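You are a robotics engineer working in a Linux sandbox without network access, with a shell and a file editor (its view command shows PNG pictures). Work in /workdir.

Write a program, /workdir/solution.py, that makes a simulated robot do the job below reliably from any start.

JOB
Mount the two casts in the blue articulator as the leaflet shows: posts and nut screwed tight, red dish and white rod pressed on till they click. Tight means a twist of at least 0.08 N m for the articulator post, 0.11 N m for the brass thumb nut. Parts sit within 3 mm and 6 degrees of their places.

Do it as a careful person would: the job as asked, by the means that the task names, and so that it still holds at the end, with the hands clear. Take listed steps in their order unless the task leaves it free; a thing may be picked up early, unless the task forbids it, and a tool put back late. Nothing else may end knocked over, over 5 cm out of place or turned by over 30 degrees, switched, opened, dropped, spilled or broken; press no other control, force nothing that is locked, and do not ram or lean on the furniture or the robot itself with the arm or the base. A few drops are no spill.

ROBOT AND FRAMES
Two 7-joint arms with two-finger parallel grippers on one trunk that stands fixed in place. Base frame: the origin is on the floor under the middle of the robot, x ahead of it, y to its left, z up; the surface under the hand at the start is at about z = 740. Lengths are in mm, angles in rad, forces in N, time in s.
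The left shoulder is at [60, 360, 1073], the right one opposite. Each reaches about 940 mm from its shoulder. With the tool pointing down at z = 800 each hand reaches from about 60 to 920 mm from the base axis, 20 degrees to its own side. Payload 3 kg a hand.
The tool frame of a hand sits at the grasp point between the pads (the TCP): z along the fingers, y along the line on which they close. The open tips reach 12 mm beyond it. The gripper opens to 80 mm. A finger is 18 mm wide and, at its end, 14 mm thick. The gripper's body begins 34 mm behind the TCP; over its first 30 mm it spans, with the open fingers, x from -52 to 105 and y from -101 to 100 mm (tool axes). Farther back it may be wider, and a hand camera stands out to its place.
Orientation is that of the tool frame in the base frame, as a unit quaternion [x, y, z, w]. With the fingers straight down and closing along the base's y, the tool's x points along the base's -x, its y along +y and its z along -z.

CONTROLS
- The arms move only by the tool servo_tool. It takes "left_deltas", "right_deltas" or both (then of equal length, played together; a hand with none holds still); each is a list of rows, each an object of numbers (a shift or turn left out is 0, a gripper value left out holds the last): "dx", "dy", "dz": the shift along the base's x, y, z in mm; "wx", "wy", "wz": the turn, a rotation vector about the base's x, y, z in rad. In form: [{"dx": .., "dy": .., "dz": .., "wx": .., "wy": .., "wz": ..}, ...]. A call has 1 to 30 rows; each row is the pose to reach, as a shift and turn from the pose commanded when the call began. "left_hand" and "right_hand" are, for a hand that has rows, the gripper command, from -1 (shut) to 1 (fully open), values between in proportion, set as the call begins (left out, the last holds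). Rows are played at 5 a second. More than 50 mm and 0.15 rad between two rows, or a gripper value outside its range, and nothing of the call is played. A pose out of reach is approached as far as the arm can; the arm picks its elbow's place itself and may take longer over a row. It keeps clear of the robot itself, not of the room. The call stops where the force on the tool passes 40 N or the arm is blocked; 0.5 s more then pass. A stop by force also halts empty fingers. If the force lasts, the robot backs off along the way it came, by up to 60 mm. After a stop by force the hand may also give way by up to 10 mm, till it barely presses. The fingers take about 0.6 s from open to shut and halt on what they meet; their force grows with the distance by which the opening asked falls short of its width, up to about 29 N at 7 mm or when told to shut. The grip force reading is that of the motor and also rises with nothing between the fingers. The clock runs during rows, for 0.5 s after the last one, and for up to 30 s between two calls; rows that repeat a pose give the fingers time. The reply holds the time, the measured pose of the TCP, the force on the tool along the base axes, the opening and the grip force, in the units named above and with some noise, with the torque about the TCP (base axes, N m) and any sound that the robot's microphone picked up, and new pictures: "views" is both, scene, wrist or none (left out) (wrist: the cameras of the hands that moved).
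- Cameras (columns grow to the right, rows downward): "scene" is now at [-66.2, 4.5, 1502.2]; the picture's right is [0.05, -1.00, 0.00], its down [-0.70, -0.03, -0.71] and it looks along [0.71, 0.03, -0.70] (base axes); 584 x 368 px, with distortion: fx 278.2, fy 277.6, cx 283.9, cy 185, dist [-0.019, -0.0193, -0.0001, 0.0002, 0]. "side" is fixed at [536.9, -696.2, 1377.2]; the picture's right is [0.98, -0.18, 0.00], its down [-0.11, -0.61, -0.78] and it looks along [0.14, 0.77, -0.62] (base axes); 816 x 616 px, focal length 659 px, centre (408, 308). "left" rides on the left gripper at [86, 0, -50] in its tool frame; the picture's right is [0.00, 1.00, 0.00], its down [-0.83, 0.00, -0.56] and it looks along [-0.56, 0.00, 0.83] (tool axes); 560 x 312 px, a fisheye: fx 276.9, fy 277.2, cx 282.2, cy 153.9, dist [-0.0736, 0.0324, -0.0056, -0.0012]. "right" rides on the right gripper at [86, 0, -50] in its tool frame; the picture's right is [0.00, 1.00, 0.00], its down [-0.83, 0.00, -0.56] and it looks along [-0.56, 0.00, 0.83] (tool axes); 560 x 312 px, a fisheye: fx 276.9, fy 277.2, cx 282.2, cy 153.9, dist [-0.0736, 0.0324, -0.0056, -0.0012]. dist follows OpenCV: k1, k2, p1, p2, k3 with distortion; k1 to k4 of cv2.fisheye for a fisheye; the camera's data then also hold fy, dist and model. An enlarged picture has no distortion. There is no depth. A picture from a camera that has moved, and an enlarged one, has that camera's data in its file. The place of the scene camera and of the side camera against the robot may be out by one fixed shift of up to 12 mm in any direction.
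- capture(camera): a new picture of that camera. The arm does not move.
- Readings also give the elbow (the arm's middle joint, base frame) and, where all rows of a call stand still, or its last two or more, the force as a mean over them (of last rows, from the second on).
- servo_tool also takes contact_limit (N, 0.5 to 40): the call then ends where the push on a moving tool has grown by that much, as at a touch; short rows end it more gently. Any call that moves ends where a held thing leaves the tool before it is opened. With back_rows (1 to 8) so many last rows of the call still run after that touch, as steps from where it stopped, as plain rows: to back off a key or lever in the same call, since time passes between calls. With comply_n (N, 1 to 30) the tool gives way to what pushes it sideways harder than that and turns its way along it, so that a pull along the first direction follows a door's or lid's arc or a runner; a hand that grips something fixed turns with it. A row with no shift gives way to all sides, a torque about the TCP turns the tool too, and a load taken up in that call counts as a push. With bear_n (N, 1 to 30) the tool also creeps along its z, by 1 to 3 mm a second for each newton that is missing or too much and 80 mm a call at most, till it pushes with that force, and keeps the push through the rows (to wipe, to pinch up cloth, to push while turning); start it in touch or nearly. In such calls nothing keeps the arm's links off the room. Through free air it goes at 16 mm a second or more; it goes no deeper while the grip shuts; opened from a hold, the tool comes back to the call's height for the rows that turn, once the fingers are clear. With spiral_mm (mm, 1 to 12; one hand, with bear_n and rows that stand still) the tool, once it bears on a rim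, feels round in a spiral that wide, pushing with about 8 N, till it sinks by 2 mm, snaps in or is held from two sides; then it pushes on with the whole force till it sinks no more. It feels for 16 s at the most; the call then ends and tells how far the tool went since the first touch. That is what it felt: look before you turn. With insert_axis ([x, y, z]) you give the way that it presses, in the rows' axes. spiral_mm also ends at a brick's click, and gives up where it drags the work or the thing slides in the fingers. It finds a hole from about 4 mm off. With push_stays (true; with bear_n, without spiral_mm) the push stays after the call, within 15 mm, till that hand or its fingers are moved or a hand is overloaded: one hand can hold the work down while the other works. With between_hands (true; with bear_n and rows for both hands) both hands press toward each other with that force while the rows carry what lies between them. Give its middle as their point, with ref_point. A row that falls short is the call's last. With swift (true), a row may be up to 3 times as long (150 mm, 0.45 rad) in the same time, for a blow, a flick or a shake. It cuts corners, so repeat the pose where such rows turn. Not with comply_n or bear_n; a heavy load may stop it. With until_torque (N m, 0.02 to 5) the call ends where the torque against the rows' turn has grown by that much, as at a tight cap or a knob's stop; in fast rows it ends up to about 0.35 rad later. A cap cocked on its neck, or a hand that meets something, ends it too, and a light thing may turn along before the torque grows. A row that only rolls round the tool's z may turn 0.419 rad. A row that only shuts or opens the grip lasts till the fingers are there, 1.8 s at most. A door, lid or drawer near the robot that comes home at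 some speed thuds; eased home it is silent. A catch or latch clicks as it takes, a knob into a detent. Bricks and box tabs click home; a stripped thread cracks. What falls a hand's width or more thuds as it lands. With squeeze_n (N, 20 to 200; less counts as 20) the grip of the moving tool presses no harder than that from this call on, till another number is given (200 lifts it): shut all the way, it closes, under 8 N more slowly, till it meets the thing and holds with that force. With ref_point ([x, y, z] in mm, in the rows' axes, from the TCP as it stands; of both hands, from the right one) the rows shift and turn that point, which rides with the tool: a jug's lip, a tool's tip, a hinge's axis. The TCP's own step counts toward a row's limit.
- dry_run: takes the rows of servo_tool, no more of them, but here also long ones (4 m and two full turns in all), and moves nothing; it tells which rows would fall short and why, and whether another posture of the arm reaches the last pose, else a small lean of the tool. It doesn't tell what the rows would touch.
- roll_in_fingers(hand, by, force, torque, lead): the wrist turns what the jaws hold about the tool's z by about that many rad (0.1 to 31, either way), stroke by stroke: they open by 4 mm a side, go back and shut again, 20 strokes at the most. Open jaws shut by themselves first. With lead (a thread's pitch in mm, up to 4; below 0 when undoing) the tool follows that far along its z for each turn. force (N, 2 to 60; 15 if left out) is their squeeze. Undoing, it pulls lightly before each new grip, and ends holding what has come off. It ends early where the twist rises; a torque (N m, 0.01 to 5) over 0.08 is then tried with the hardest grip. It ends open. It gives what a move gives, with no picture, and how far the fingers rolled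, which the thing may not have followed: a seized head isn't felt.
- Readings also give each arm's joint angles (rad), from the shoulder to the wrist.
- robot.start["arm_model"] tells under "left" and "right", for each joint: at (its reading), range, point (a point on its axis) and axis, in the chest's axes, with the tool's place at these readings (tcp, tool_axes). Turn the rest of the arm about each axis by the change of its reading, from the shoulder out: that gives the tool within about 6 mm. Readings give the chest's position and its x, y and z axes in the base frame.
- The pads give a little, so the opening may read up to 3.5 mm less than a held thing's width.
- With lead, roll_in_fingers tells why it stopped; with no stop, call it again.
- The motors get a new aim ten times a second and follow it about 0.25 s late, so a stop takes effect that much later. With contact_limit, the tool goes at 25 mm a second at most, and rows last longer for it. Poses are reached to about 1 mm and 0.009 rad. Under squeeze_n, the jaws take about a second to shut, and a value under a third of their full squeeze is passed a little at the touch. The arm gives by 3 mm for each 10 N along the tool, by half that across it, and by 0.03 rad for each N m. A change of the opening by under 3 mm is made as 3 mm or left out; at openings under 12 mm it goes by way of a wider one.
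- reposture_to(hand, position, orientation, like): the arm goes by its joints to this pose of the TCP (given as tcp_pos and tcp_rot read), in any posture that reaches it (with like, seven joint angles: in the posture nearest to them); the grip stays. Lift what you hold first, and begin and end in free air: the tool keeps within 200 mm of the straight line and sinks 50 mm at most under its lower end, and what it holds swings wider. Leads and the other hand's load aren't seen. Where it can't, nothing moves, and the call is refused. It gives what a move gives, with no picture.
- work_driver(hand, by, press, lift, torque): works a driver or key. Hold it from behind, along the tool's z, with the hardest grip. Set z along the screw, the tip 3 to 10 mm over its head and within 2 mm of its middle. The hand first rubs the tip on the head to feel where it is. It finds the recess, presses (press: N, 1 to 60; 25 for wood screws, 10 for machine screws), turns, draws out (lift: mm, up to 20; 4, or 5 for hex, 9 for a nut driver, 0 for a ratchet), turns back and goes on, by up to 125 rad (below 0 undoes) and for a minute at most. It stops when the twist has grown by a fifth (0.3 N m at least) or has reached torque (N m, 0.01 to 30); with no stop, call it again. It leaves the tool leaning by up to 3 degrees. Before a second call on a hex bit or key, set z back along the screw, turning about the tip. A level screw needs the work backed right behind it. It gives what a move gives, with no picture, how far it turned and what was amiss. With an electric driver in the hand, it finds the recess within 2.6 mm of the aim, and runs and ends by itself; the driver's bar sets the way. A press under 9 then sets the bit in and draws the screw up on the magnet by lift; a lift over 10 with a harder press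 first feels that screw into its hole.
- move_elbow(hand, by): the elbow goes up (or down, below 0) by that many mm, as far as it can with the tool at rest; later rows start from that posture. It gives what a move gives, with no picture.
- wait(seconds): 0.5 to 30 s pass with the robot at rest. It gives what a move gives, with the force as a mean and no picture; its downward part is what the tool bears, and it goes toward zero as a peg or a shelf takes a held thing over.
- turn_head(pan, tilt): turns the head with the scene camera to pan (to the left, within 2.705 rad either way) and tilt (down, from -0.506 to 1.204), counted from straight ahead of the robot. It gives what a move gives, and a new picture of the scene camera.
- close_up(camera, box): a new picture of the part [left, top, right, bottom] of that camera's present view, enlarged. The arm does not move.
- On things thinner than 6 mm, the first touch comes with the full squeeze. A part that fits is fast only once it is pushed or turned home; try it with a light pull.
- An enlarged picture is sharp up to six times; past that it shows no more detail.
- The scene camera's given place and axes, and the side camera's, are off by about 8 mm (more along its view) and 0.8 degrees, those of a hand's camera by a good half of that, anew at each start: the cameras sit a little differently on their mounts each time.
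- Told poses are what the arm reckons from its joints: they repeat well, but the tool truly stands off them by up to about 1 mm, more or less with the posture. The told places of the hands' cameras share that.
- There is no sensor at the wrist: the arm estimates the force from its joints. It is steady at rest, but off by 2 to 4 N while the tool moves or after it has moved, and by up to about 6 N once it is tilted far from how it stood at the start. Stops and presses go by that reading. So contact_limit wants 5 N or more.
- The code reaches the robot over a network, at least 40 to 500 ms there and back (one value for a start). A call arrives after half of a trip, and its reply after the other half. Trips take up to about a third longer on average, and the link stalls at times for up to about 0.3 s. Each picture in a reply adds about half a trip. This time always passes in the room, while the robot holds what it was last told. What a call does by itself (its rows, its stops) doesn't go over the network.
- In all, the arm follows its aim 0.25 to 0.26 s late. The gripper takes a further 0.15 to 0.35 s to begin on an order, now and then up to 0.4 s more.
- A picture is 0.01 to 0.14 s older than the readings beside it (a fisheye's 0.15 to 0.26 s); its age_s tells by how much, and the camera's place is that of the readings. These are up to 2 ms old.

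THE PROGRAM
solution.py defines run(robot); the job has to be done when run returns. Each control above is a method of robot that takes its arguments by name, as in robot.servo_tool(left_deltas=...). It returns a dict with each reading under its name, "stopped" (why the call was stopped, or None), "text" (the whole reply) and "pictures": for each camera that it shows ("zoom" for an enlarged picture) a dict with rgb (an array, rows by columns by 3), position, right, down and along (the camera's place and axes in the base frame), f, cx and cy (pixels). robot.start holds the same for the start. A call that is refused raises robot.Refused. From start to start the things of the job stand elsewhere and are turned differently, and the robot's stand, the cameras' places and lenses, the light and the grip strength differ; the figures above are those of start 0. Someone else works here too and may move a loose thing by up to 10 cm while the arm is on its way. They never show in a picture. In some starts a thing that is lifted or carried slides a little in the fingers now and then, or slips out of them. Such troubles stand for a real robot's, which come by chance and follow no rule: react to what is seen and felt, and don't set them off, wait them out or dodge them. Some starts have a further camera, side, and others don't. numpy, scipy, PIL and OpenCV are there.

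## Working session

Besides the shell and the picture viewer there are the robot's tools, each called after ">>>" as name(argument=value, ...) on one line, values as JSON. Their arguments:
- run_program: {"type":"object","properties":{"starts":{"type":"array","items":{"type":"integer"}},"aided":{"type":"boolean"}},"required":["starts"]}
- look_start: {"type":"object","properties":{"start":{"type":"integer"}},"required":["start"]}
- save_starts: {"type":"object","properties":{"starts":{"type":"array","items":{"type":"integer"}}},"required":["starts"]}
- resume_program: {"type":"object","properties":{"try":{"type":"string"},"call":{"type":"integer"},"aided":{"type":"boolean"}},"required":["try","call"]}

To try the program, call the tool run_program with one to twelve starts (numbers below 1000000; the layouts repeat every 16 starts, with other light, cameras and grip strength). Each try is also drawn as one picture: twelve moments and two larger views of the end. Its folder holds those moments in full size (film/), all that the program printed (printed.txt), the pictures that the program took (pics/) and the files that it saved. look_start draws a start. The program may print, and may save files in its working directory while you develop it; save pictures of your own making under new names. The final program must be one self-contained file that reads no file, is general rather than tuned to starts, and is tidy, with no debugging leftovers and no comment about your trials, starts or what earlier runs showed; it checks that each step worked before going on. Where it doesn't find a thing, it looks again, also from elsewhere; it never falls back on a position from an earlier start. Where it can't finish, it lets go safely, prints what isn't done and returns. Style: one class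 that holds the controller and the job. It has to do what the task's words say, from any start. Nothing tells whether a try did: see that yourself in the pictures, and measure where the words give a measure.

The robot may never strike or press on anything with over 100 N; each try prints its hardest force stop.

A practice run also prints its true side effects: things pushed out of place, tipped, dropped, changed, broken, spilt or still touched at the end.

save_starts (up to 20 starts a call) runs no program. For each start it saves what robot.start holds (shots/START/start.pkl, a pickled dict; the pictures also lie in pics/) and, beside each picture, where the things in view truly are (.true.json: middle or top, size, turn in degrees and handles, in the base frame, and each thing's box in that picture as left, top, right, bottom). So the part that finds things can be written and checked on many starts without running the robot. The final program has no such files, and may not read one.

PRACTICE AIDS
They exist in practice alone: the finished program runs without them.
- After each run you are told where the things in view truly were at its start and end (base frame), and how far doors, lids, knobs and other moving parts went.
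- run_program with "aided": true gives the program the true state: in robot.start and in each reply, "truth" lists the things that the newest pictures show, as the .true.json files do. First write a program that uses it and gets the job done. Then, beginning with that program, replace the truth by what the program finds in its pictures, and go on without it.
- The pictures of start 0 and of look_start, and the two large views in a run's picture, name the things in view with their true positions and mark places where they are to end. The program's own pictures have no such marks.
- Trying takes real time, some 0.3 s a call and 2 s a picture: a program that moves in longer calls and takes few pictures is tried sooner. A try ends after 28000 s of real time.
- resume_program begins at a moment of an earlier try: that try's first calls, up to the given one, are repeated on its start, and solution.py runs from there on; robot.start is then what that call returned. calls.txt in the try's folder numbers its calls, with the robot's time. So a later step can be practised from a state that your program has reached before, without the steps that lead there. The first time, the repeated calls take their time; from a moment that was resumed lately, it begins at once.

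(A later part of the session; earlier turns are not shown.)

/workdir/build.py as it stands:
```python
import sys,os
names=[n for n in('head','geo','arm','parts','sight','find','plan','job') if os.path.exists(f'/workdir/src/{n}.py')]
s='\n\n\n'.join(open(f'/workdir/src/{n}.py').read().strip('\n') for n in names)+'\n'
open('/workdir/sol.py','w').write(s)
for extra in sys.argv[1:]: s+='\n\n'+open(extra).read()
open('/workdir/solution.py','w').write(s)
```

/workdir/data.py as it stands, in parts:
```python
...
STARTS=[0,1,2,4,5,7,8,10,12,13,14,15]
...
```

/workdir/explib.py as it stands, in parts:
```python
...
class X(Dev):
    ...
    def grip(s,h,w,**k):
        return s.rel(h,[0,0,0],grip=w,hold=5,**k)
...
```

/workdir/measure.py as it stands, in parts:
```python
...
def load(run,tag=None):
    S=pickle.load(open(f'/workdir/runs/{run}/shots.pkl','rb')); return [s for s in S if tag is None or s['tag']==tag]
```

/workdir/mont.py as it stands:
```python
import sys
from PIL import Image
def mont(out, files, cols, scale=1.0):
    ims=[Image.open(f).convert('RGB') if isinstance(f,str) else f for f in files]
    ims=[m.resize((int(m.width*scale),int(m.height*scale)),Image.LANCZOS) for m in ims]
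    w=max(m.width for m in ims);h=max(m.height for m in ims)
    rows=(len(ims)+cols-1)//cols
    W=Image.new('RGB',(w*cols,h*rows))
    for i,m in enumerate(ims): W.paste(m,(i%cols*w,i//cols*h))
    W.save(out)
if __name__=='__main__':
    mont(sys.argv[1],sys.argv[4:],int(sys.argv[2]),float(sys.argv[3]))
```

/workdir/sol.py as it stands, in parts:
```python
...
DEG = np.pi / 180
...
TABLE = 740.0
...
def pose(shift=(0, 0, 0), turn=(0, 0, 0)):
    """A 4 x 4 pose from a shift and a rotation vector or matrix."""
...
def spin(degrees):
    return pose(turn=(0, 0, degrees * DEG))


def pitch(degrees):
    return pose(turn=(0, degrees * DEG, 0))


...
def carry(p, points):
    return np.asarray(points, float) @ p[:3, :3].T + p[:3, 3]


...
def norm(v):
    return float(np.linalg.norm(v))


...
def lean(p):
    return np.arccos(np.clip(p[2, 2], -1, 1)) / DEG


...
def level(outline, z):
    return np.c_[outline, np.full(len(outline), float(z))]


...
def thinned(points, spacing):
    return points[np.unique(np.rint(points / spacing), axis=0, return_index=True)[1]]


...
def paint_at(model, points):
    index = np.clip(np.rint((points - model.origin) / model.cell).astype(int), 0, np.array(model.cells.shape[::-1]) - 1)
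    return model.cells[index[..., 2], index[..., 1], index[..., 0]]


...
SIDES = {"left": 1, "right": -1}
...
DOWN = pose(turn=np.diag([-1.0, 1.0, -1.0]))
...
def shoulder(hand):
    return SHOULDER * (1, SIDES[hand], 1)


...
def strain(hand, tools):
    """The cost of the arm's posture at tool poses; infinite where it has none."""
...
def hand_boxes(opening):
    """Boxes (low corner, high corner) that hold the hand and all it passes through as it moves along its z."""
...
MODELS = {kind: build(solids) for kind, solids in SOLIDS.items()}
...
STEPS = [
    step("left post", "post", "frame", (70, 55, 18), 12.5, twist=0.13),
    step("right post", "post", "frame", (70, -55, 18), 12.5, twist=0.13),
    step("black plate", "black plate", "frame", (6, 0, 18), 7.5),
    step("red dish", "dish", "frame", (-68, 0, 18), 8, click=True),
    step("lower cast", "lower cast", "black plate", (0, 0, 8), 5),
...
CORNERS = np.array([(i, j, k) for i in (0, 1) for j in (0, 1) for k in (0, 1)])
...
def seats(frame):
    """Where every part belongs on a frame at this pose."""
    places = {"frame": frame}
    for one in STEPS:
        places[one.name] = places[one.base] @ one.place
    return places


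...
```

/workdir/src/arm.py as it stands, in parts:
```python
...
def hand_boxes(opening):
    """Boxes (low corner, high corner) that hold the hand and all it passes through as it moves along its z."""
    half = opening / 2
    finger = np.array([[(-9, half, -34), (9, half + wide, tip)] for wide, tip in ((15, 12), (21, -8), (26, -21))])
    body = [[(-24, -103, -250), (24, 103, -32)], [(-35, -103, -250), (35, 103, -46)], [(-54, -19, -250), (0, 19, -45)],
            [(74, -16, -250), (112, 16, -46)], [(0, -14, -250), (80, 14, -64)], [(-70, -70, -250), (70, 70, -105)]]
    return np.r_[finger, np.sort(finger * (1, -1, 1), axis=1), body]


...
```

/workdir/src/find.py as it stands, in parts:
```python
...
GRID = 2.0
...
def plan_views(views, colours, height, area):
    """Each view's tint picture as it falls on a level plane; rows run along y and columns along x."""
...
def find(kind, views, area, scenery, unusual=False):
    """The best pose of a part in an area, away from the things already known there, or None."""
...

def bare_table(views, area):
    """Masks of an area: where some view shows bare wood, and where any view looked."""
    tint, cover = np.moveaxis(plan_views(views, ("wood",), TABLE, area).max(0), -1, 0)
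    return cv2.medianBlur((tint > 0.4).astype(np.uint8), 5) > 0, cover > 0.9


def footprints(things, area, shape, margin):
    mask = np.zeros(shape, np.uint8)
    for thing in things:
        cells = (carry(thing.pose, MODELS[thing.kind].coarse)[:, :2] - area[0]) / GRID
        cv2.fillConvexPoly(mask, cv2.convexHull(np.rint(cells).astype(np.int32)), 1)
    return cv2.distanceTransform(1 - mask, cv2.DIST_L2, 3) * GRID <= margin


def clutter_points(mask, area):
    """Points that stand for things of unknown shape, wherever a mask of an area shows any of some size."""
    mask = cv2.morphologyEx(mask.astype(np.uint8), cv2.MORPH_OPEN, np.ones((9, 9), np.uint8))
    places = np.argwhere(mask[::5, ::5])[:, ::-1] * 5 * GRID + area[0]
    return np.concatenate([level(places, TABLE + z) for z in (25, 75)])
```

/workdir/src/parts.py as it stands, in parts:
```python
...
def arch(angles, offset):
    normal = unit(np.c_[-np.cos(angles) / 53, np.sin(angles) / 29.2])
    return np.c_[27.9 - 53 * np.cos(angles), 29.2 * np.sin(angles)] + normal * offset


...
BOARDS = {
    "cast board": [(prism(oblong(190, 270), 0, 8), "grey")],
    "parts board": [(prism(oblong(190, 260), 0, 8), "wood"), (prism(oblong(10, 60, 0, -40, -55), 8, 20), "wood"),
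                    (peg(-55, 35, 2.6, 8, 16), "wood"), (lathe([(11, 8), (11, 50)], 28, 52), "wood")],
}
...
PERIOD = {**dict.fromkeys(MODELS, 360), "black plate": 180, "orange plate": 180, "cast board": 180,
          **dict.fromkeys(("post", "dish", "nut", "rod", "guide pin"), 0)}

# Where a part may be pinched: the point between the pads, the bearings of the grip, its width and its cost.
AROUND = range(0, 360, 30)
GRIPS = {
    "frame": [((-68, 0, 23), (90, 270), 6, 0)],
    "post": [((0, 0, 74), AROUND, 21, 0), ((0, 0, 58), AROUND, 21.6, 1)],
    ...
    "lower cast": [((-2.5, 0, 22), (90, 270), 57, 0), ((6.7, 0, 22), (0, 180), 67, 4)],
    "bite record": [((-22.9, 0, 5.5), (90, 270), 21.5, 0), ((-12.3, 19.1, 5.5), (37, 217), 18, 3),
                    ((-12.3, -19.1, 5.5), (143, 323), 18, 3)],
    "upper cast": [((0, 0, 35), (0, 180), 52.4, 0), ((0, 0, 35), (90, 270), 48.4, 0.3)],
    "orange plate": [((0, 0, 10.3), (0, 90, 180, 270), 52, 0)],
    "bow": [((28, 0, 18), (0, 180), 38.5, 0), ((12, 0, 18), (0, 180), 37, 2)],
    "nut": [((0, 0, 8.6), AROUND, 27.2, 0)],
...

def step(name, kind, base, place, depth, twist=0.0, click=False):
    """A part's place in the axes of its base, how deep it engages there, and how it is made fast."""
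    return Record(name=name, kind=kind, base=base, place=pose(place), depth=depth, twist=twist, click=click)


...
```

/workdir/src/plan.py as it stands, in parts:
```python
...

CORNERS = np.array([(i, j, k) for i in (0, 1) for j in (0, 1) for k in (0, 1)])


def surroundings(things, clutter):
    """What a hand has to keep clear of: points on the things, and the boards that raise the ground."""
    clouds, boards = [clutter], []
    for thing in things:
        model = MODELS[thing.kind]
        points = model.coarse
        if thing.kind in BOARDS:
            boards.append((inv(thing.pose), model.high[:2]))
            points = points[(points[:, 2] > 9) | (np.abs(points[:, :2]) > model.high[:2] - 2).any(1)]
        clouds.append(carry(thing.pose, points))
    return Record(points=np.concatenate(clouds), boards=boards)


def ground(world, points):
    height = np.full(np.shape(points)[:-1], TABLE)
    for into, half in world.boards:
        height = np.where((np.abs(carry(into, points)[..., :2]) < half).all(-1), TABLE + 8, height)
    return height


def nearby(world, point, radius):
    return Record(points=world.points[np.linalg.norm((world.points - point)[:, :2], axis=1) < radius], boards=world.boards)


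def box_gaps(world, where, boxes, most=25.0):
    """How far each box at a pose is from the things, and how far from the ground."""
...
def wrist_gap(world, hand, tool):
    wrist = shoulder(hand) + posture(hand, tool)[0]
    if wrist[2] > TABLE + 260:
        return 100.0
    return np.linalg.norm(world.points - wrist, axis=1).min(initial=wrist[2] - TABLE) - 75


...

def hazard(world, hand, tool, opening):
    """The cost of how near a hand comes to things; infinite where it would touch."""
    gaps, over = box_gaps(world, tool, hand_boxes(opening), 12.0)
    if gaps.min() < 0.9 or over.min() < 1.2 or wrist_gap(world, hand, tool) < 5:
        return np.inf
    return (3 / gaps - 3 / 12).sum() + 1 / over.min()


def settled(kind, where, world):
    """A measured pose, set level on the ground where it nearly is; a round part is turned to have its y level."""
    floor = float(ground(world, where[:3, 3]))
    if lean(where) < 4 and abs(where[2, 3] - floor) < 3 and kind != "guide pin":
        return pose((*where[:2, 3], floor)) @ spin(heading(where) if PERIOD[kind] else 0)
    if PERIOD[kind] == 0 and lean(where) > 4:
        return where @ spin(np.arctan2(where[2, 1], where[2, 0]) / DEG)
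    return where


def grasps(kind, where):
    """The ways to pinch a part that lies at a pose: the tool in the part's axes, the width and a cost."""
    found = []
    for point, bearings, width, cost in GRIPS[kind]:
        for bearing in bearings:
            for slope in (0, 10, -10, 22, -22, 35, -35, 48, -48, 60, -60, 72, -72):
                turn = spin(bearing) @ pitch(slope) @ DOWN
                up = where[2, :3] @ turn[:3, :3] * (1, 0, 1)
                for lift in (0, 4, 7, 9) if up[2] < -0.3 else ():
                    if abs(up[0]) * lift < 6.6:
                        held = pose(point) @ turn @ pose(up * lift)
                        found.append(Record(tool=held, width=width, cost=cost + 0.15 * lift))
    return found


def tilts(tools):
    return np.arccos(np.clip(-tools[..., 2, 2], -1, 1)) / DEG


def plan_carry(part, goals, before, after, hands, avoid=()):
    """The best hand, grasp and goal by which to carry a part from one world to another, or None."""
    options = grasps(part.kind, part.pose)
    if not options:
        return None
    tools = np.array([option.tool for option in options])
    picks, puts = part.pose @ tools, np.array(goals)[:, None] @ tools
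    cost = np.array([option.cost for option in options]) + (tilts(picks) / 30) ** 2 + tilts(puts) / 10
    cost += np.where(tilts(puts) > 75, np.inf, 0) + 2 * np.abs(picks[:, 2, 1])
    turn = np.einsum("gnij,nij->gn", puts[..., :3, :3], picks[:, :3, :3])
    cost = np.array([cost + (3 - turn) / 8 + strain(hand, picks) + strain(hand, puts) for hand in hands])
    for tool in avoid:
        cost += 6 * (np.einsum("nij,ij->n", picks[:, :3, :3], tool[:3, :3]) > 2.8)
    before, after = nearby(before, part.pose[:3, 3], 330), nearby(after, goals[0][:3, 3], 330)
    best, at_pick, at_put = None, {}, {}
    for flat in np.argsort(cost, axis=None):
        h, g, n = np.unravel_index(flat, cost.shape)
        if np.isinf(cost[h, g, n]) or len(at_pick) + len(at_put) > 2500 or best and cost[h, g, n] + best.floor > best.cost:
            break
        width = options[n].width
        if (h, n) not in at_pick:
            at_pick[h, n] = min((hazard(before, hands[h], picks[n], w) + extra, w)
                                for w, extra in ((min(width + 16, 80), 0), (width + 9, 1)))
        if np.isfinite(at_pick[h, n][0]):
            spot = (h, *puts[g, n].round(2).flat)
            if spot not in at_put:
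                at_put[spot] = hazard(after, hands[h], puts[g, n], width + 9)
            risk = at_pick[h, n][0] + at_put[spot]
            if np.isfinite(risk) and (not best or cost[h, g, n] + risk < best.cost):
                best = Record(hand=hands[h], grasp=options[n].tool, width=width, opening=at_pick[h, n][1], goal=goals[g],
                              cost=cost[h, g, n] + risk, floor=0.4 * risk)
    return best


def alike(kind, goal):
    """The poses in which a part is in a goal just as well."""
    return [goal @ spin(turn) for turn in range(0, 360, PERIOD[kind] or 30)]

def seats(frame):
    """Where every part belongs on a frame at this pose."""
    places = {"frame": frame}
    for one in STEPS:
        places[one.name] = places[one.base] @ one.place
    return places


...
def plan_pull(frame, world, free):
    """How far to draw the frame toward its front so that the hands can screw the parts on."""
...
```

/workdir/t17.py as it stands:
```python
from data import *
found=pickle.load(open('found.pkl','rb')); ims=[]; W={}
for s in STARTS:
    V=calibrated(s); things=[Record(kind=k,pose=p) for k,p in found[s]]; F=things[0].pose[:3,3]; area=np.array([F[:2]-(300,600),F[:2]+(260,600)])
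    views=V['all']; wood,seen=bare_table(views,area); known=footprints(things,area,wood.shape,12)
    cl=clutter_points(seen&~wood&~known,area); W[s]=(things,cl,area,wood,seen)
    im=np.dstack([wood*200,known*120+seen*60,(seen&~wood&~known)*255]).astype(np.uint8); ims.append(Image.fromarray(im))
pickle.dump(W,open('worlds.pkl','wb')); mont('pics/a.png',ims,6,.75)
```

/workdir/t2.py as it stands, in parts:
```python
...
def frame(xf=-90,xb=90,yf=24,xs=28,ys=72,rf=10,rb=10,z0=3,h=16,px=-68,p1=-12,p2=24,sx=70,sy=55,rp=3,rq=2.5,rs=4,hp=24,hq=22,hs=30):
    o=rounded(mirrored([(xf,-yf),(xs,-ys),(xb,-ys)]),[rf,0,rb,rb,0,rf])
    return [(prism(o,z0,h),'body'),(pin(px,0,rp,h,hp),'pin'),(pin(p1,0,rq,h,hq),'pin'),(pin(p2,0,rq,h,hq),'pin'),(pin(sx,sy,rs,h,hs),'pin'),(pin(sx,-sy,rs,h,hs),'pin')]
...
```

View /workdir/pics/a.png

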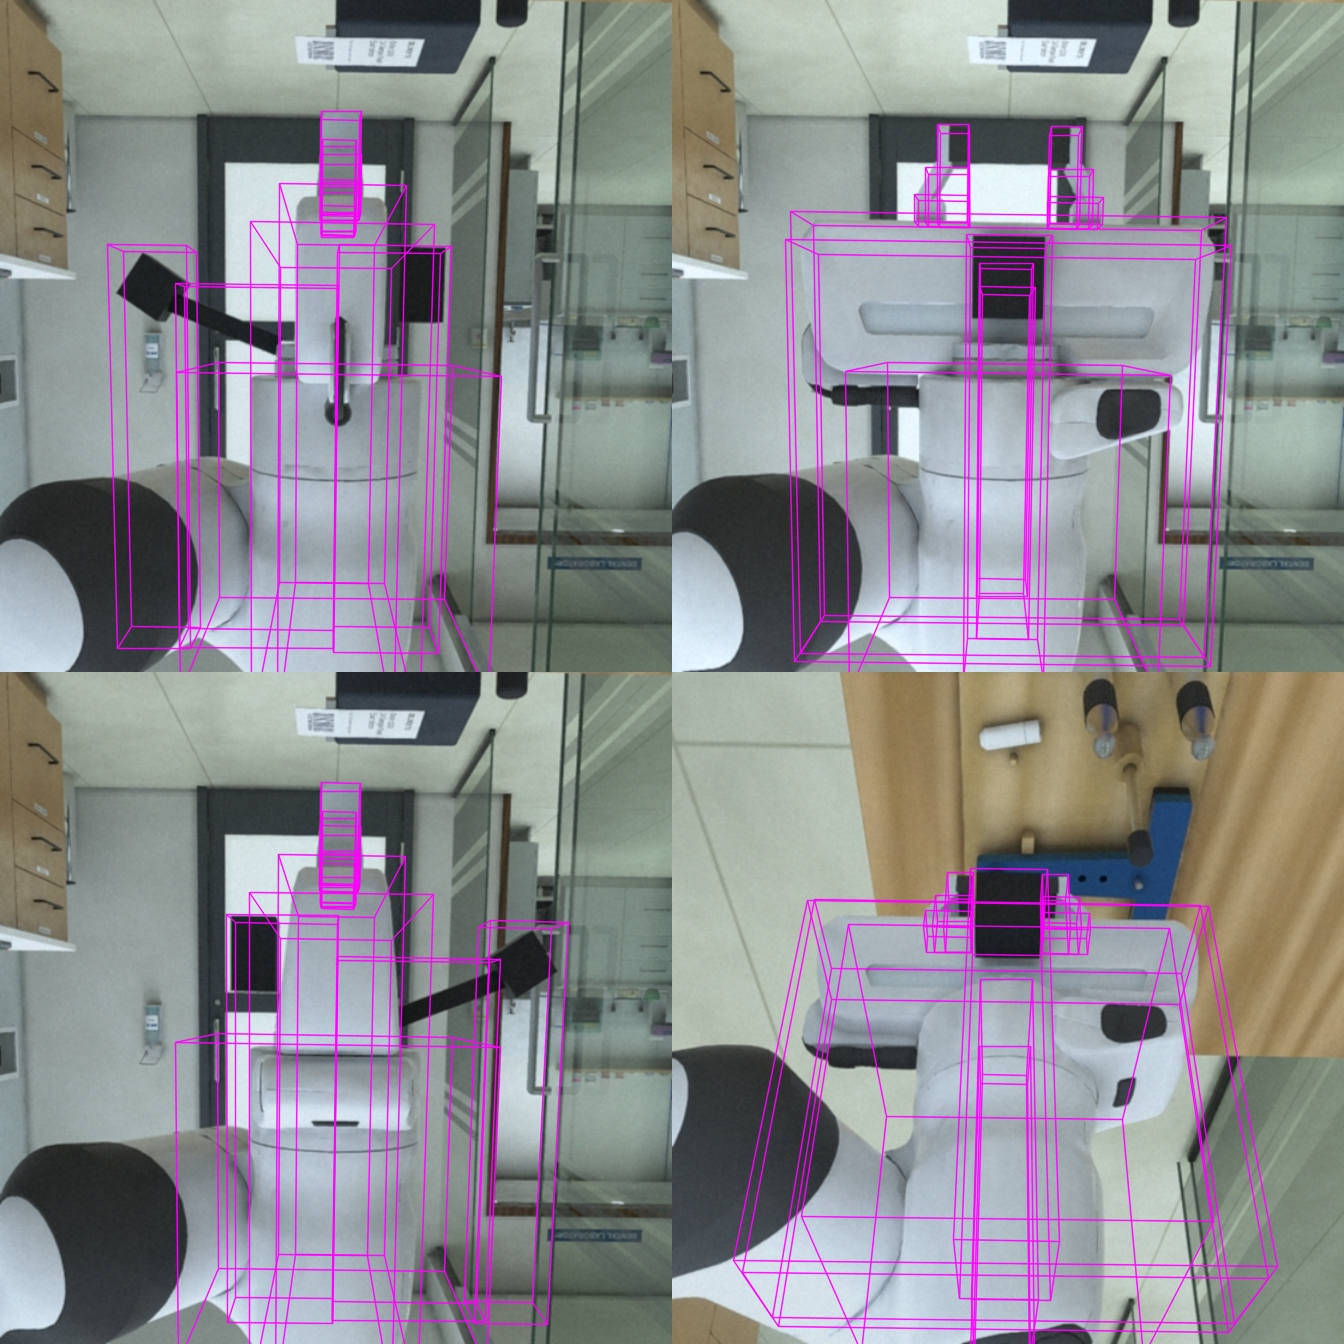

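```bash
cd /workdir && python - <<'E'
s=open('src/arm.py').read()
a=s.index('    body = [[(-24'); b=s.index('    return np.r_[finger')
s=s[:a]+'''    body = [[(back, -wide, -250), (front, wide, end)] for back, front, wide, end in (
        (-22, 22, 102.5, -32.5), (-26, 26, 102.5, -68), (-32, 32, 55, -58), (-54, 0, 19, -45),
        (75, 111, 16, -47), (0, 80, 12, -65), (-36, 36, 89, -102), (-47, 47, 40, -100))]
'''+s[b:]
open('src/arm.py','w').write(s)
s=open('src/parts.py').read()
a=s.index('    "bite record": [((-22.9'); b=s.index('    "upper cast": [((0, 0, 35)')
s=s[:a]+'''    "bite record": [arch_grip(angle) for angle in (0, 0.45, -0.45, 0.72, -0.72, 1.0, -1.0)],
'''+s[b:]
s=s.replace('''# Where a part may be pinched''','''
def arch_grip(angle):
    """A pinch across the bite record; the inner pad bridges the hollow of the arch."""
    radius = np.hypot(53 * np.sin(angle), 29.2 * np.cos(angle)) ** 3 / (53 * 29.2) - 8.35
    bridge = min(40 / radius, 4.8)
    middle, outer = arch(np.array([angle, angle]), np.array([[-bridge / 2], [1.0]]))
    bearing = np.arctan2(*(outer - middle)[::-1]) / DEG + 90
    return (*middle, 5.5), (bearing, bearing + 180), 16.7 + bridge, 2 * abs(angle)


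# Where a part may be pinched''')
s=s.replace('"bow": [((28, 0, 18), (0, 180), 38.5, 0), ((12, 0, 18), (0, 180), 37, 2)],','"bow": [((x, 0, 18), (0, 180), 36.3 + x / 11.6, abs(x - 26) / 4) for x in (26, 36, 14)],')
s=s.replace('"frame": [((-68, 0, 23), (90, 270), 6, 0)]','"frame": [((-68, 0, 23.3), (90, 270), 6, 0)]')
open('src/parts.py','w').write(s)

s=open('src/find.py').read()
a=s.index('def bare_table'); b=s.index('def footprints')
s=s[:a]+'''def bare_table(views, area):
    """Masks of an area: where some view shows bare wood, and where something else stands on the table."""
    tint, cover = np.moveaxis(plan_views(views, ("wood",), TABLE, area).max(0), -1, 0)
    wood = cv2.medianBlur((tint > 0.4).astype(np.uint8), 5)
    table = np.zeros_like(wood)
    cv2.fillConvexPoly(table, cv2.convexHull(cv2.findNonZero(wood)), 1)
    return wood > 0, (table > wood) & (cover > 0.9)


'''+s[b:]
open('src/find.py','w').write(s)

s=open('src/plan.py').read()
s=s.replace('''    return (3 / gaps - 3 / 12).sum() + 1 / over.min()''','''    return (3 / gaps - 3 / 12).sum() + (8 / gaps[6:] - 8 / 12).max() + 1 / over.min()''')
s=s.replace('''            at_pick[h, n] = min((hazard(before, hands[h], picks[n], w) + extra, w)
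                                for w, extra in ((min(width + 16, 80), 0), (width + 9, 1)))''','''            at_pick[h, n] = min((hazard(before, hands[h], picks[n] @ pose((0, aside, 0)), opening) + extra, opening, aside)
                                for opening, aside, extra in approaches(part.kind, width))''')
s=s.replace('''                best = Record(hand=hands[h], grasp=options[n].tool, width=width, opening=at_pick[h, n][1], goal=goals[g],
                              cost=cost[h, g, n] + risk, floor=0.4 * risk)''','''                best = Record(hand=hands[h], grasp=options[n].tool, width=width, goal=goals[g], opening=at_pick[h, n][1],
                              aside=at_pick[h, n][2], cost=cost[h, g, n] + risk, floor=0.4 * risk)''')
s=s.replace('''def tilts(''','''def approaches(kind, width):
    """Openings with which to go over a part, how far off its middle (the fingers then slide it over), and a cost."""
    ways = [(min(width + 16, 80), 0, 0), (width + 9, 0, 1)]
    return ways + [(width + 36, aside, 3) for aside in (-12, 12) if kind == "bow"]


def tilts(''')
open('src/plan.py','w').write(s)
E
sed -i 's/seen&~wood&~known/seen\&~known/g' t17.py; python build.py; python t17.py; python t18.py
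```

```text
0 F[751.  30.] pull 100 l3/0 | pos l4 22/22 sl0.5 | pos r3 0/0 sr2.4 | bla l4 0/0 | dis l3 0/0 | low l1 0/0 | bit l5 0/0 | upp l2 0/0 | ora l2 6/0 | bow r4 0/0 | nut r5 9/10 sl0.5 | rod l12 42/48 | gui r1 1/0 4s
1 F[800. 130.] pull 120 l3/0 | pos l4 10/10 sl0.5 | pos l7 35/35 sl2.5 | bla l4 0/0 | dis l3 0/0 | low l1 0/0 | bit l6 0/0 | upp l3 0/0 | ora l2 0/0 | bow r12 22/22 | nut l20 54/60 sl0.5 | rod l10 29/60 | gui r3 8/10 7s
2 F[750. -19.] pull 80 l3/0 | pos r3 10/10 sl0.9 | pos r2 0/0 sr2.4 | bla l4 0/0 | dis l3 0/0 | low l1 0/0 | bit l6 0/0 | upp l5 6/10 | ora l2 0/0 | bow r7 0/0 | nut NONE sl0.5 | rod r1 0/0 | gui r1 1/0 8s
4 F[737. -73.] pull 90 r3/0 | pos r2 0/0 sr0.5 | pos r2 0/0 sr2.6 | bla r4 0/0 | dis l8 0/0 | low l1 0/0 | bit l7 0/0 | upp l3 0/0 | ora l2 0/0 | bow r8 10/10 | nut r2 0/0 sl0.5 | rod r10 17/72 | gui r1 1/0 3s
5 F[751. -20.] pull 80 l3/0 | pos r4 10/10 sl0.9 | pos r2 0/0 sr2.4 | bla l4 0/0 | dis l3 0/0 | low l1 0/0 | bit l5 0/0 | upp l4 9/10 | ora l2 0/0 | bow r7 0/0 | nut l3 18/0 sl0.5 | rod NONE | gui r1 1/0 6s
7 F[786. -32.] pull 110 r3/0 | pos r3 10/10 sl1.7 | pos r5 0/0 sr5.0 | bla l4 0/0 | dis l6 10/10 | low l1 0/0 | bit l6 0/0 | upp l3 0/0 | ora l3 0/0 | bow r7 0/0 | nut r2 0/0 sl0.5 | rod r11 32/60 | gui r1 0/0 3s
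8 F[732.  70.] pull 40 l3/0 | pos l3 10/10 sl0.5 | pos l5 22/22 sl5.9 | bla l4 0/0 | dis l3 0/0 | low l1 0/0 | bit l5 0/0 | upp l11 3/48 | ora l2 0/0 | bow r10 10/10 | nut l5 41/0 sl0.5 | rod l11 29/60 | gui r1 0/0 4s
10 F[750.  80.] pull 90 l3/0 | pos l4 10/10 sl0.5 | pos r5 10/10 sl2.6 | bla l4 0/0 | dis l3 0/0 | low l1 0/0 | bit l5 0/0 | upp l3 0/0 | ora l2 0/0 | bow r6 5/0 | nut r3 0/0 sl0.5 | rod l10 42/48 | gui r1 1/0 4s
12 F[740.  21.] pull 50 l3/0 | pos l4 10/10 sl0.8 | pos r4 10/10 sr4.7 | bla l4 0/0 | dis NONE | low l1 0/0 | bit l8 0/0 | upp l2 0/0 | ora l2 0/0 | bow r10 0/0 | nut l6 47/0 sl0.5 | rod r2 10/10 | gui r1 0/0 4s
13 F[711.  22.] pull 80 r3/0 | pos r3 10/10 sl0.5 | pos r2 0/0 sr2.5 | bla l4 0/0 | dis l3 0/0 | low l1 0/0 | bit l6 2/0 | upp l2 0/0 | ora l2 0/0 | bow r4 0/0 | nut r3 0/0 sl0.5 | rod NONE | gui r1 2/0 4s
14 F[742.  27.] pull 90 l3/0 | pos l4 10/10 sl0.5 | pos r2 0/0 sr2.4 | bla l4 0/0 | dis l12 7/22 | low l1 0/0 | bit l7 0/0 | upp l3 0/0 | ora l2 0/0 | bow NONE | nut r3 6/0 sl0.5 | rod NONE | gui r1 1/0 5s
15 F[750.  81.] pull 100 l3/0 | pos l4 10/10 sl0.5 | pos r4 0/0 sl2.4 | bla l4 0/0 | dis l3 0/0 | low l1 0/0 | bit l7 0/0 | upp l2 0/0 | ora l2 0/0 | bow r8 0/0 | nut r3 4/0 sl0.5 | rod NONE | gui r1 1/0 6s
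```

```bash
cd /workdir && cat > top.py <<'E'
from data import *
COL={1:(170,170,170),2:(20,20,20),3:(255,255,255),4:(30,70,160),5:(200,30,30),6:(240,140,40),7:(220,210,120),8:(130,190,150),9:(140,60,180),10:(150,120,40),11:(200,170,110),12:(130,145,160)}
def top(things,cl,centre,half=220,k=1.5,tools=()):
    n=int(2*half*k); im=np.full((n,n,3),(170,120,70),np.uint8); P=[];C=[]
    f=lambda p:np.rint(np.c_[half-(p[:,1]-centre[1]),half-(p[:,0]-centre[0])]*k).astype(int)
    for u in f(cl): cv2.circle(im,tuple(u),3,(0,150,150),-1)
    for t in things: m=MODELS[t.kind]; P.append(carry(t.pose,m.skin)); C.append(paint_at(m,m.skin))
    P=np.concatenate(P); C=np.concatenate(C); o=np.argsort(P[:,2])
    for u,c,z in zip(f(P[o]),C[o],P[o,2]): cv2.circle(im,tuple(u),4 if c>10 else 2,COL[c],-1)
    for T,w in tools:
        for b in hand_boxes(w)[[0,3,6,9,10]]:
            b=b.copy(); b[0,2]=b[1,2]-30; cv2.polylines(im,[cv2.convexHull(f(carry(T,b[CORNERS,np.arange(3)])))],True,(255,0,255))
    return Image.fromarray(im)
E
cat > t21.py <<'E'
from top import *
W=pickle.load(open('worlds.pkl','rb')); ims=[]
for s,kind,d in((2,'nut',80),(5,'rod',80),(13,'rod',80),(15,'rod',100),(12,'dish',50),(14,'bow',90)):
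    things,cl,*_=W[s]; frame=things[0]; frame.pose=frame.pose@pose((-d,0,0)); S=seats(frame.pose); done=[]
    for st in STEPS:
        t=[t for t in things if t.kind==st.kind and not any(t is d for d in done)][0]; done.append(t)
        if st.kind==kind: break
        t.pose=S[st.name]
    ims.append(top(things,cl,t.pose[:3,3],160,1.4)); print(s,t.pose[:3,3].round(),lean(t.pose),t.pose[:3,2].round(2))
mont('pics/a.png',ims,3)
E
python t21.py
```

```text
2 [ 647. -123.  748.] 46.05749205440831 [-0.02  0.72  0.69]
5 [ 673. -226.  755.] 87.32802139014976 [0.45 0.89 0.05]
13 [ 613. -140.  756.] 90.16183702832359 [ 0.93 -0.38 -0.  ]
15 [ 652. -112.  757.] 90.22668924413621 [ 0.92  0.39 -0.  ]
12 [816. 370. 738.] 0.6372943949597145 [-0.01  0.01  1.  ]
14 [ 707. -260.  748.] 0.0998651101883746 [ 0. -0.  1.]
```

View /workdir/pics/a.png

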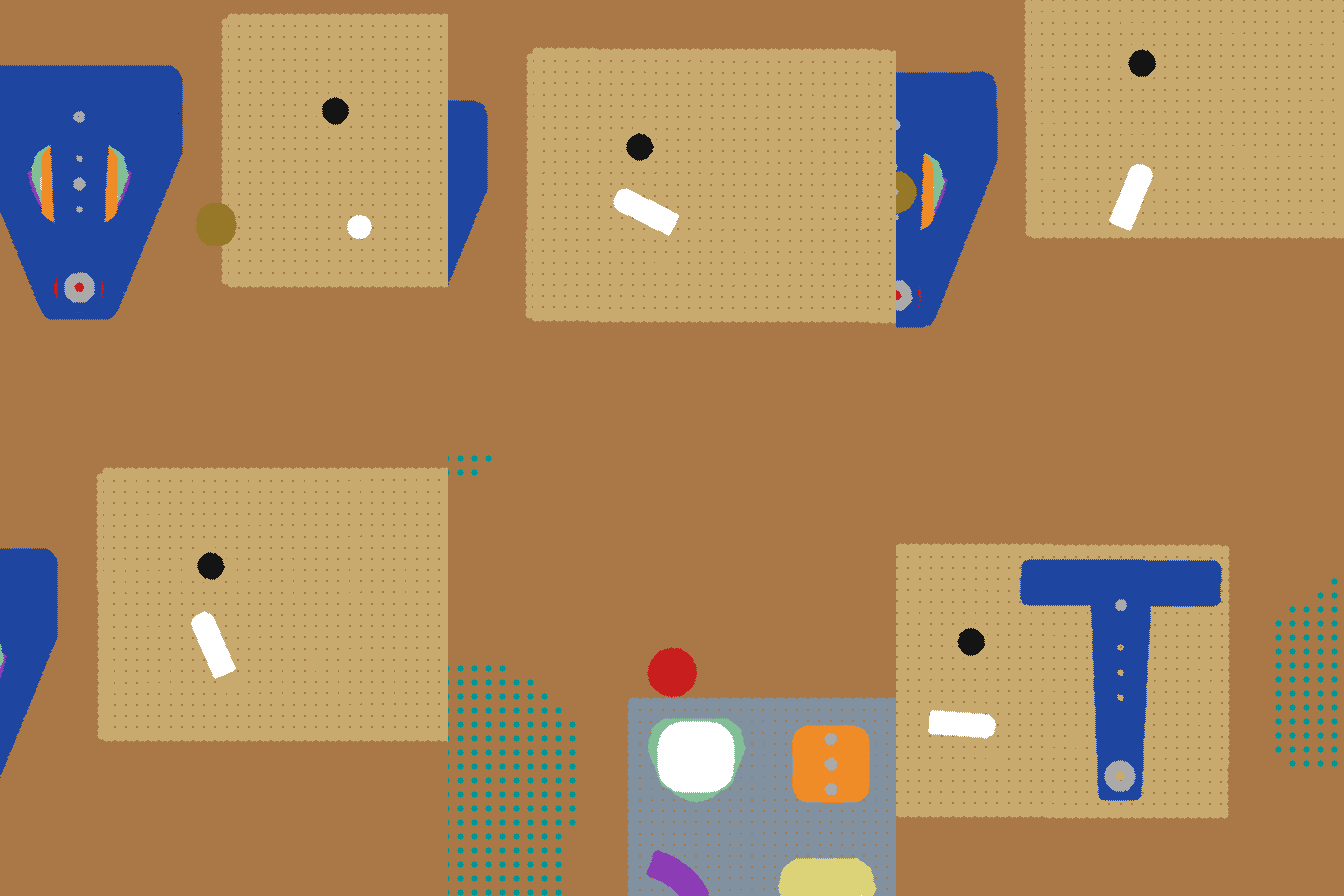

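```bash
cd /workdir
python - <<'E'
s=open('src/parts.py').read()
a=s.index('def arch_grip'); b=s.index('def step(')
s=s[:a]+'''def grip(point, bearings, width, cost=0.0):
    """Pinches at a point of a part; each bearing turns the line of closing away from the part's y."""
    return [Record(at=pose(point) @ spin(bearing + half), width=width, cost=cost) for bearing in bearings for half in (0, 180)]


def arch_grip(angle):
    """Pinches across the bite record; the inner pad bridges the hollow of the arch."""
    radius = np.hypot(53 * np.sin(angle), 29.2 * np.cos(angle)) ** 3 / (53 * 29.2) - 8.35
    bridge = min(40 / radius, 4.8)
    middle, outer = arch(np.array([angle, angle]), np.array([[-bridge / 2], [1.0]]))
    return grip((*middle, 5.5), [np.arctan2(*(outer - middle)[::-1]) / DEG + 90], 16.7 + bridge, 2 * abs(angle))


AROUND = range(0, 180, 15)
GRIPS = {
    "frame": grip((-68, 0, 23.3), [90], 6),
    "post": grip((0, 0, 74), AROUND, 21) + grip((0, 0, 56), AROUND, 21.6, 1),
    "black plate": grip((0, 0, 5), [0, 90], 52),
    "dish": grip((0, 0, 7), AROUND, 32),
    "lower cast": grip((-2.5, 0, 22), [90], 57) + grip((6.7, 0, 22), [0], 67, 4),
    "bite record": [one for angle in (0, 0.45, -0.45, 0.72, -0.72, 1.0, -1.0) for one in arch_grip(angle)],
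    "upper cast": grip((0, 0, 35), [0], 52.4) + grip((0, 0, 35), [90], 48.4, 0.3),
    "orange plate": grip((0, 0, 10.3), [0, 90], 52),
    "bow": [one for x in (26, 36, 14, 2, -10) for one in grip((x, 0, 18), [0], 36.3 + x / 11.6, abs(x - 26) / 4)]
           + grip((64, 32, 18), [90], 30, 10) + grip((64, -32, 18), [90], 30, 10),
    "nut": grip((0, 0, 8.6), AROUND, 27.2),
    "rod": [one for z in (29, 35, 22, 9) for one in grip((0, 0, z), AROUND, 14, abs(z - 29) / 15)]
           + [Record(at=pose((0, 0, 22), (way * 90 * DEG, 0, 0)), width=44, cost=2) for way in (-1, 1)],
    "guide pin": grip((0, 0, 131), AROUND, 16) + grip((0, 0, 100), AROUND, 8, 4),
}


'''+s[b:]
open('src/parts.py','w').write(s)

s=open('src/plan.py').read()
a=s.index('def grasps'); b=s.index('def seats')
s=s[:a]+'''def tilts(tools):
    return np.arccos(np.clip(-tools[..., 2, 2], -1, 1)) / DEG


def grasps(kind, where):
    """The ways to pinch a part that lies at a pose: the tool in the part's axes, the width and a cost."""
    found = []
    for one in GRIPS[kind]:
        for slope in SLOPES:
            tool = one.at @ slope
            up = where[2, :3] @ tool[:3, :3]
            if up[2] < -0.3 and abs(up[1]) < 0.75:
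                for lift in (0, 4, 7, 9):
                    raised = tool.copy()
                    raised[:3, 3] += tool[:3, :3] @ (up * (lift, 0, lift))
                    if abs(up[0]) * lift < 6.6:
                        found.append(Record(tool=raised, width=one.width, cost=one.cost + 0.15 * lift + 4 * abs(up[1])))
    return found


def approaches(part, width):
    """Openings with which to go over a part, how far off its middle (the fingers then slide it over), and a cost."""
    ways = [(min(width + 16, 80), 0, 0), (width + 9, 0, 1)]
    if part.kind in ("bow", "dish", "nut", "black plate") and lean(part.pose) < 8:
        ways += [(width + 2 * abs(aside) + 11, aside, 2 + abs(aside) / 6) for aside in (-7, 7, -14, 14)]
    return [way for way in ways if way[0] <= 80]


def plan_carry(part, goals, before, after, hands=tuple(SIDES), limit=40.0):
    """The best hand, grasp and goal by which to carry a part from one world into another, or None."""
    options = grasps(part.kind, part.pose)
    if not options:
        return None
    tools = np.array([option.tool for option in options])
    picks, puts = part.pose @ tools, np.array(goals)[:, None] @ tools
    cost = np.array([option.cost for option in options]) + (tilts(picks) / 30) ** 2 + tilts(puts) / 10
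    cost += np.where(tilts(puts) > 75, np.inf, 0) + (3 - np.einsum("gnij,nij->gn", puts[..., :3, :3], picks[:, :3, :3])) / 8
    for tool in part.failed:
        cost += 6 * (np.einsum("nij,ij->n", picks[:, :3, :3], tool[:3, :3]) > 2.8)
    cost = np.array([cost + strain(hand, picks) + strain(hand, puts) for hand in hands])
    before, after = nearby(before, part.pose[:3, 3], 300), nearby(after, goals[0][:3, 3], 300)
    best, at_pick, at_put = None, {}, {}
    for flat in np.argsort(cost, axis=None):
        h, g, n = np.unravel_index(flat, cost.shape)
        if cost[h, g, n] > limit or len(at_pick) + len(at_put) > 3000:
            break
        hand, width, spot = hands[h], options[n].width, (h, *puts[g, n].round(2).flat)
        if spot not in at_put and np.isfinite(at_pick.get((h, n), (0,))[0]):
            at_put[spot] = hazard(after, hand, puts[g, n], width + 9)
        if (h, n) not in at_pick and np.isfinite(at_put[spot]):
            at_pick[h, n] = min((hazard(before, hand, picks[n] @ pose((0, aside, 0)), opening) + extra, opening, aside)
                                for opening, aside, extra in approaches(part, width))
        risk, opening, aside = at_pick.get((h, n), (np.inf, 0, 0))
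        risk += at_put.get(spot, np.inf)
        if cost[h, g, n] + risk < (best.cost if best else limit):
            best = Record(part=part, hand=hand, grasp=options[n].tool, width=width, opening=opening, aside=aside,
                          goal=goals[g], cost=cost[h, g, n] + risk)
            limit = cost[h, g, n] + 0.6 * risk
    return best


def alike(kind, goal):
    """The poses in which a part is in a goal just as well."""
    return [goal @ spin(turn) for turn in range(0, 360, PERIOD[kind] or 30)]


def free_spots(room, area, world, radius):
    """Some places, the roomiest and handiest first, where a part of this radius can be set down."""
    space = cv2.distanceTransform(np.pad(room, 1).astype(np.uint8), cv2.DIST_L2, 3)[1:-1:8, 1:-1:8] * GRID
    places = level(np.argwhere(space > radius + 12)[:, ::-1] * 8 * GRID + area[0], TABLE)
    places[:, 2] = ground(world, places)
    tall = thinned(world.points[world.points[:, 2] > TABLE + 45], 15)
    elbow_room = np.linalg.norm(places[:, None, :2] - tall[:, :2], axis=2).min(1, initial=130)
    reach = np.array([np.linalg.norm((places - shoulder(hand))[:, :2], axis=1) for hand in SIDES])
    merit = elbow_room + np.minimum(space[space > radius + 12], 50) - 0.4 * np.abs(reach.min(0) - 650)
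    merit -= 0.15 * np.maximum(reach.max(0) - 760, 0)
    spots = []
    for place in places[np.argsort(-merit)]:
        if len(spots) < 6 and all(norm(place - other) > 90 for other in spots):
            spots.append(place)
    return spots


def plan_relay(part, seat, before, after, later, spots):
    """The best carry to a free spot from which the part can later be brought to its seat, or None."""
    model, best = MODELS[part.kind], None
    ways = [0] if part.kind != "guide pin" else []
    if part.kind in ("rod", "post", "guide pin") and lean(part.pose) > 45:
        ways.append(90)
    for spot in spots:
        for tilt in ways:
            for yaw in range(0, 360 if tilt else PERIOD[part.kind] or 1, 45):
                turned = spin(yaw) @ pitch(tilt)
                rest = pose(spot - (*carry(turned, model.middle)[:2], carry(turned, model.coarse)[:, 2].min())) @ turned
                there = Record(kind=part.kind, pose=rest, failed=[])
                limit = best.total if best else 50.0
                first = plan_carry(part, alike(part.kind, rest), before, after, limit=limit - 2)
                second = first and plan_carry(there, alike(part.kind, seat), later, later, limit=limit - first.cost)
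                if second:
                    best, first.total = first, first.cost + second.cost
        if best and best.total < 16:
            break
    return best


'''+s[b:]
s=s.replace('''for k in (0, 1)])
''','''for k in (0, 1)])
SLOPES = [pitch(half + slope) @ DOWN for half in (0, 180) for slope in (0, 10, -10, 22, -22, 35, -35, 46, -46, 57, -57, 68, -68, 80, -80, 90)]
''')
open('src/plan.py','w').write(s)
s=open('src/find.py').read()
s=s.replace('''def clutter_points''','''def flat_room(wood, area, things):
    """A mask of an area: the bare table and the boards' tops, less their edges and all that stands on them."""
    boards = [thing for thing in things if thing.kind in BOARDS]
    rims = footprints(boards, area, wood.shape, 6)
    room = wood & ~rims | ndimage.binary_erosion(rims, iterations=6)
    for board in boards:
        points = MODELS[board.kind].coarse
        cells = np.rint((carry(board.pose, points[points[:, 2] > 9])[:, :2] - area[0]) / GRID).astype(int)
        room[tuple(np.clip(cells[:, ::-1], 0, np.array(room.shape) - 1).T)] = False
    return room & ~footprints([thing for thing in things if thing.kind not in BOARDS], area, wood.shape, 4)


def clutter_points''')
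open('src/find.py','w').write(s)
E
cat > t18.py <<'E'
from data import *
W=pickle.load(open('worlds.pkl','rb'))
def d(p): return 'NONE' if not p else f'{p.hand[0]}{p.cost:.0f} {tilts(p.part.pose@p.grasp):.0f}/{tilts(p.goal@p.grasp):.0f}'+(f' a{p.aside}' if p.aside else '')
for s in map(int,sys.argv[1:] or STARTS):
    things,cl,area,wood,seen=W[s]; t0=time.time(); frame=things[0]
    w=surroundings(things,cl)
    for t in things:
        t.failed=[]
        if t.kind not in BOARDS: t.pose=settled(t.kind,t.pose,w)
    others=things[1:]; room=(ndimage.binary_erosion(wood|footprints([frame],area,wood.shape,15),iterations=6))&~footprints(others,area,wood.shape,6)
    free=lambda p: room[tuple(np.rint((p[:,:2]-area[0])/GRID).astype(int).T[::-1])]
    wo=surroundings(others,cl); dd=plan_pull(frame.pose,wo,free); goal=frame.pose@pose((-dd,0,0))
    line=f'{s} pull {dd}'
    frame.pose=goal; S=seats(goal); loose=[t for t in others]
    for st in STEPS:
        best=None
        for t in [t for t in loose if t.kind==st.kind]:
            b=surroundings(things,cl); rest=[x for x in things if x is not t]; a=surroundings(rest,cl)
            p=plan_carry(t,alike(t.kind,S[st.name]),b,a)
            if p and (not best or p.cost<best.cost): best=p
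        if best: t=best.part
        if not best or best.cost>6.5: line+=f' | {st.kind[:3]} {d(best)}'
        if not best or best.cost>11:
            t1=time.time(); spots=free_spots(flat_room(wood,area,things),area,a,MODELS[t.kind].radius)
            p=plan_relay(t,S[st.name],b,a,a,spots); line+=f' RELAY {d(p)}'+(f' tot{p.total:.0f} {p.goal[:3,3].round()} {lean(p.goal):.0f}' if p else '')+' %.0fs'%(time.time()-t1)
        loose=[x for x in loose if x is not t]; t.pose=S[st.name]
    print(line,'| %.0fs'%(time.time()-t0),flush=True)
E
python build.py; python t18.py
```

```text
0 pull 100 | rod l12 44/46 RELAY l14 33/57 tot14 [691. 230. 748.] 0 7s | 13s
1 pull 120 | pos l7 35/35 | bow r12 22/22 a7 RELAY NONE 0s | nut r9 29/35 | rod l10 32/57 | 16s
2 pull 80 | bow r9 0/0 a-7 | nut r16 11/46 RELAY NONE 28s | 38s
4 pull 90 | dis l8 0/0 | bit l7 0/0 | bow r10 10/10 a14 | rod r10 21/68 | 5s
5 pull 80 | bow r9 0/0 a-7 | rod NONE RELAY r6 13/10 tot16 [547. 116. 747.] 90 82s | 92s
7 pull 110 | bow r8 0/0 a-7 | rod r12 24/68 RELAY r15 24/68 tot16 [710. 200. 748.] 0 4s | 9s
8 pull 40 | upp l10 1/46 | bow r11 22/22 a7 RELAY NONE 0s | rod l12 21/68 RELAY l12 32/57 tot12 [704. 270. 748.] 0 4s | 10s
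10 pull 90 | rod l10 44/46 | 8s
12 pull 50 | bit l8 0/0 | bow r10 0/0 a-7 | 5s
13 pull 80 | rod NONE RELAY l4 10/10 tot14 [699. 244. 755.] 90 6s | 15s
14 pull 90 | dis l12 7/22 RELAY NONE 3s | bit l7 0/0 | bow r9 0/0 a-7 | rod NONE RELAY l8 10/10 tot18 [698. 249. 755.] 90 129s | 143s
15 pull 100 | bit l7 0/0 | bow r10 0/0 a-7 | rod NONE RELAY l5 10/10 tot15 [684. 281. 755.] 90 11s | 22s
```

```bash
cd /workdir && python - <<'E'
s=open('src/plan.py').read()
s=s.replace("return Record(points=np.concatenate(clouds), boards=boards)","return Record(points=np.concatenate(clouds), boards=boards, hazards={})")
s=s.replace("    return Record(points=world.points[np.linalg.norm((world.points - point)[:, :2], axis=1) < radius], boards=world.boards)",
"    near = np.linalg.norm((world.points - point)[:, :2], axis=1) < radius\n    return Record(points=world.points[near], boards=world.boards, hazards=world.hazards)")
a=s.index('def hazard'); b=s.index('def settled')
s=s[:a]+'''def hazard(world, hand, tool, opening):
    """The cost of how near a hand comes to things; infinite where it would touch."""
    case = (opening, *tool[:3].round(2).flat)
    if case not in world.hazards:
        gaps, over = box_gaps(world, tool, hand_boxes(opening), 12.0)
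        touching = gaps.min() < 0.9 or over.min() < 1.2
        world.hazards[case] = np.inf if touching else (3 / gaps - 3 / 12).sum() + 8 / gaps[6:].min() - 8 / 12 + 1 / over.min()
    if np.isfinite(world.hazards[case]) and tilts(tool) > 20 and wrist_gap(world, hand, tool) < 5:
        return np.inf
    return world.hazards[case]


def grounded(world, tools):
    """Which tool poses have the hand in the ground."""
    corners = hand_boxes(12)[:, CORNERS[1::2], np.arange(3)].reshape(-1, 3)
    return (tools[..., 2, :3] @ corners.T).min(-1) + tools[..., 2, 3] < ground(world, tools[..., :3, 3]) - 8


'''+s[b:]
a=s.index("    cost += np.where(tilts(puts) > 75"); b=s.index("        if cost[h, g, n] + risk <")
s=s[:a]+'''    cost += (3 - np.einsum("gnij,nij->gn", puts[..., :3, :3], picks[:, :3, :3])) / 8
    cost[(tilts(puts) > 75) | grounded(before, picks) | grounded(after, puts)] = np.inf
    for tool in part.failed:
        cost += 6 * (np.einsum("nij,ij->n", picks[:, :3, :3], tool[:3, :3]) > 2.8)
    cost = np.array([cost + strain(hand, picks) + strain(hand, puts) for hand in hands])
    before, after = nearby(before, part.pose[:3, 3], 300), nearby(after, goals[0][:3, 3], 300)
    best, at_pick = None, {}
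    for h, g, n in zip(*np.unravel_index(np.argsort(cost, axis=None)[:20000], cost.shape)):
        if cost[h, g, n] > limit:
            break
        hand, width = hands[h], options[n].width
        if (h, n) not in at_pick:
            at_pick[h, n] = min((hazard(before, hand, picks[n] @ pose((0, aside, 0)), opening) + extra, opening, aside)
                                for opening, aside, extra in approaches(part, width))
        risk, opening, aside = at_pick[h, n]
        if cost[h, g, n] + 0.6 * risk < limit:
            risk += hazard(after, hand, puts[g, n], width + 9)
        else:
            continue
'''+s[b:]
s=s.replace('''        if cost[h, g, n] + 0.6 * risk < limit:
            risk += hazard(after, hand, puts[g, n], width + 9)
        else:
            continue
''','''        if cost[h, g, n] + 0.6 * risk > limit:
            continue
        risk += hazard(after, hand, puts[g, n], width + 9)
''')
s=s.replace("np.minimum(space[space > radius + 12], 50)","np.minimum(space[space > radius + 12], 70)")
s=s.replace("if best and best.total < 16:","if best and best.total < 20:")
open('src/plan.py','w').write(s)
E
python build.py; python t18.py 0 2 5 14 15
```

```text
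0 pull 100 | rod l12 44/46 RELAY l14 33/57 tot14 [707. 230. 748.] 0 3s | 9s
2 pull 80 | bow r9 0/0 a-7 | nut r16 11/46 RELAY NONE 0s | 7s
5 pull 80 | bow r9 0/0 a-7 | rod NONE RELAY r9 25/22 tot19 [675. 180. 755.] 90 2s | 7s
14 pull 90 | dis l12 7/22 RELAY NONE 1s | bit l7 0/0 | bow r9 0/0 a-7 | rod NONE RELAY l8 10/10 tot18 [698. 249. 755.] 90 3s | 11s
15 pull 100 | bit l7 0/0 | bow r10 0/0 a-7 | rod NONE RELAY l5 10/10 tot15 [684. 281. 755.] 90 3s | 14s
```

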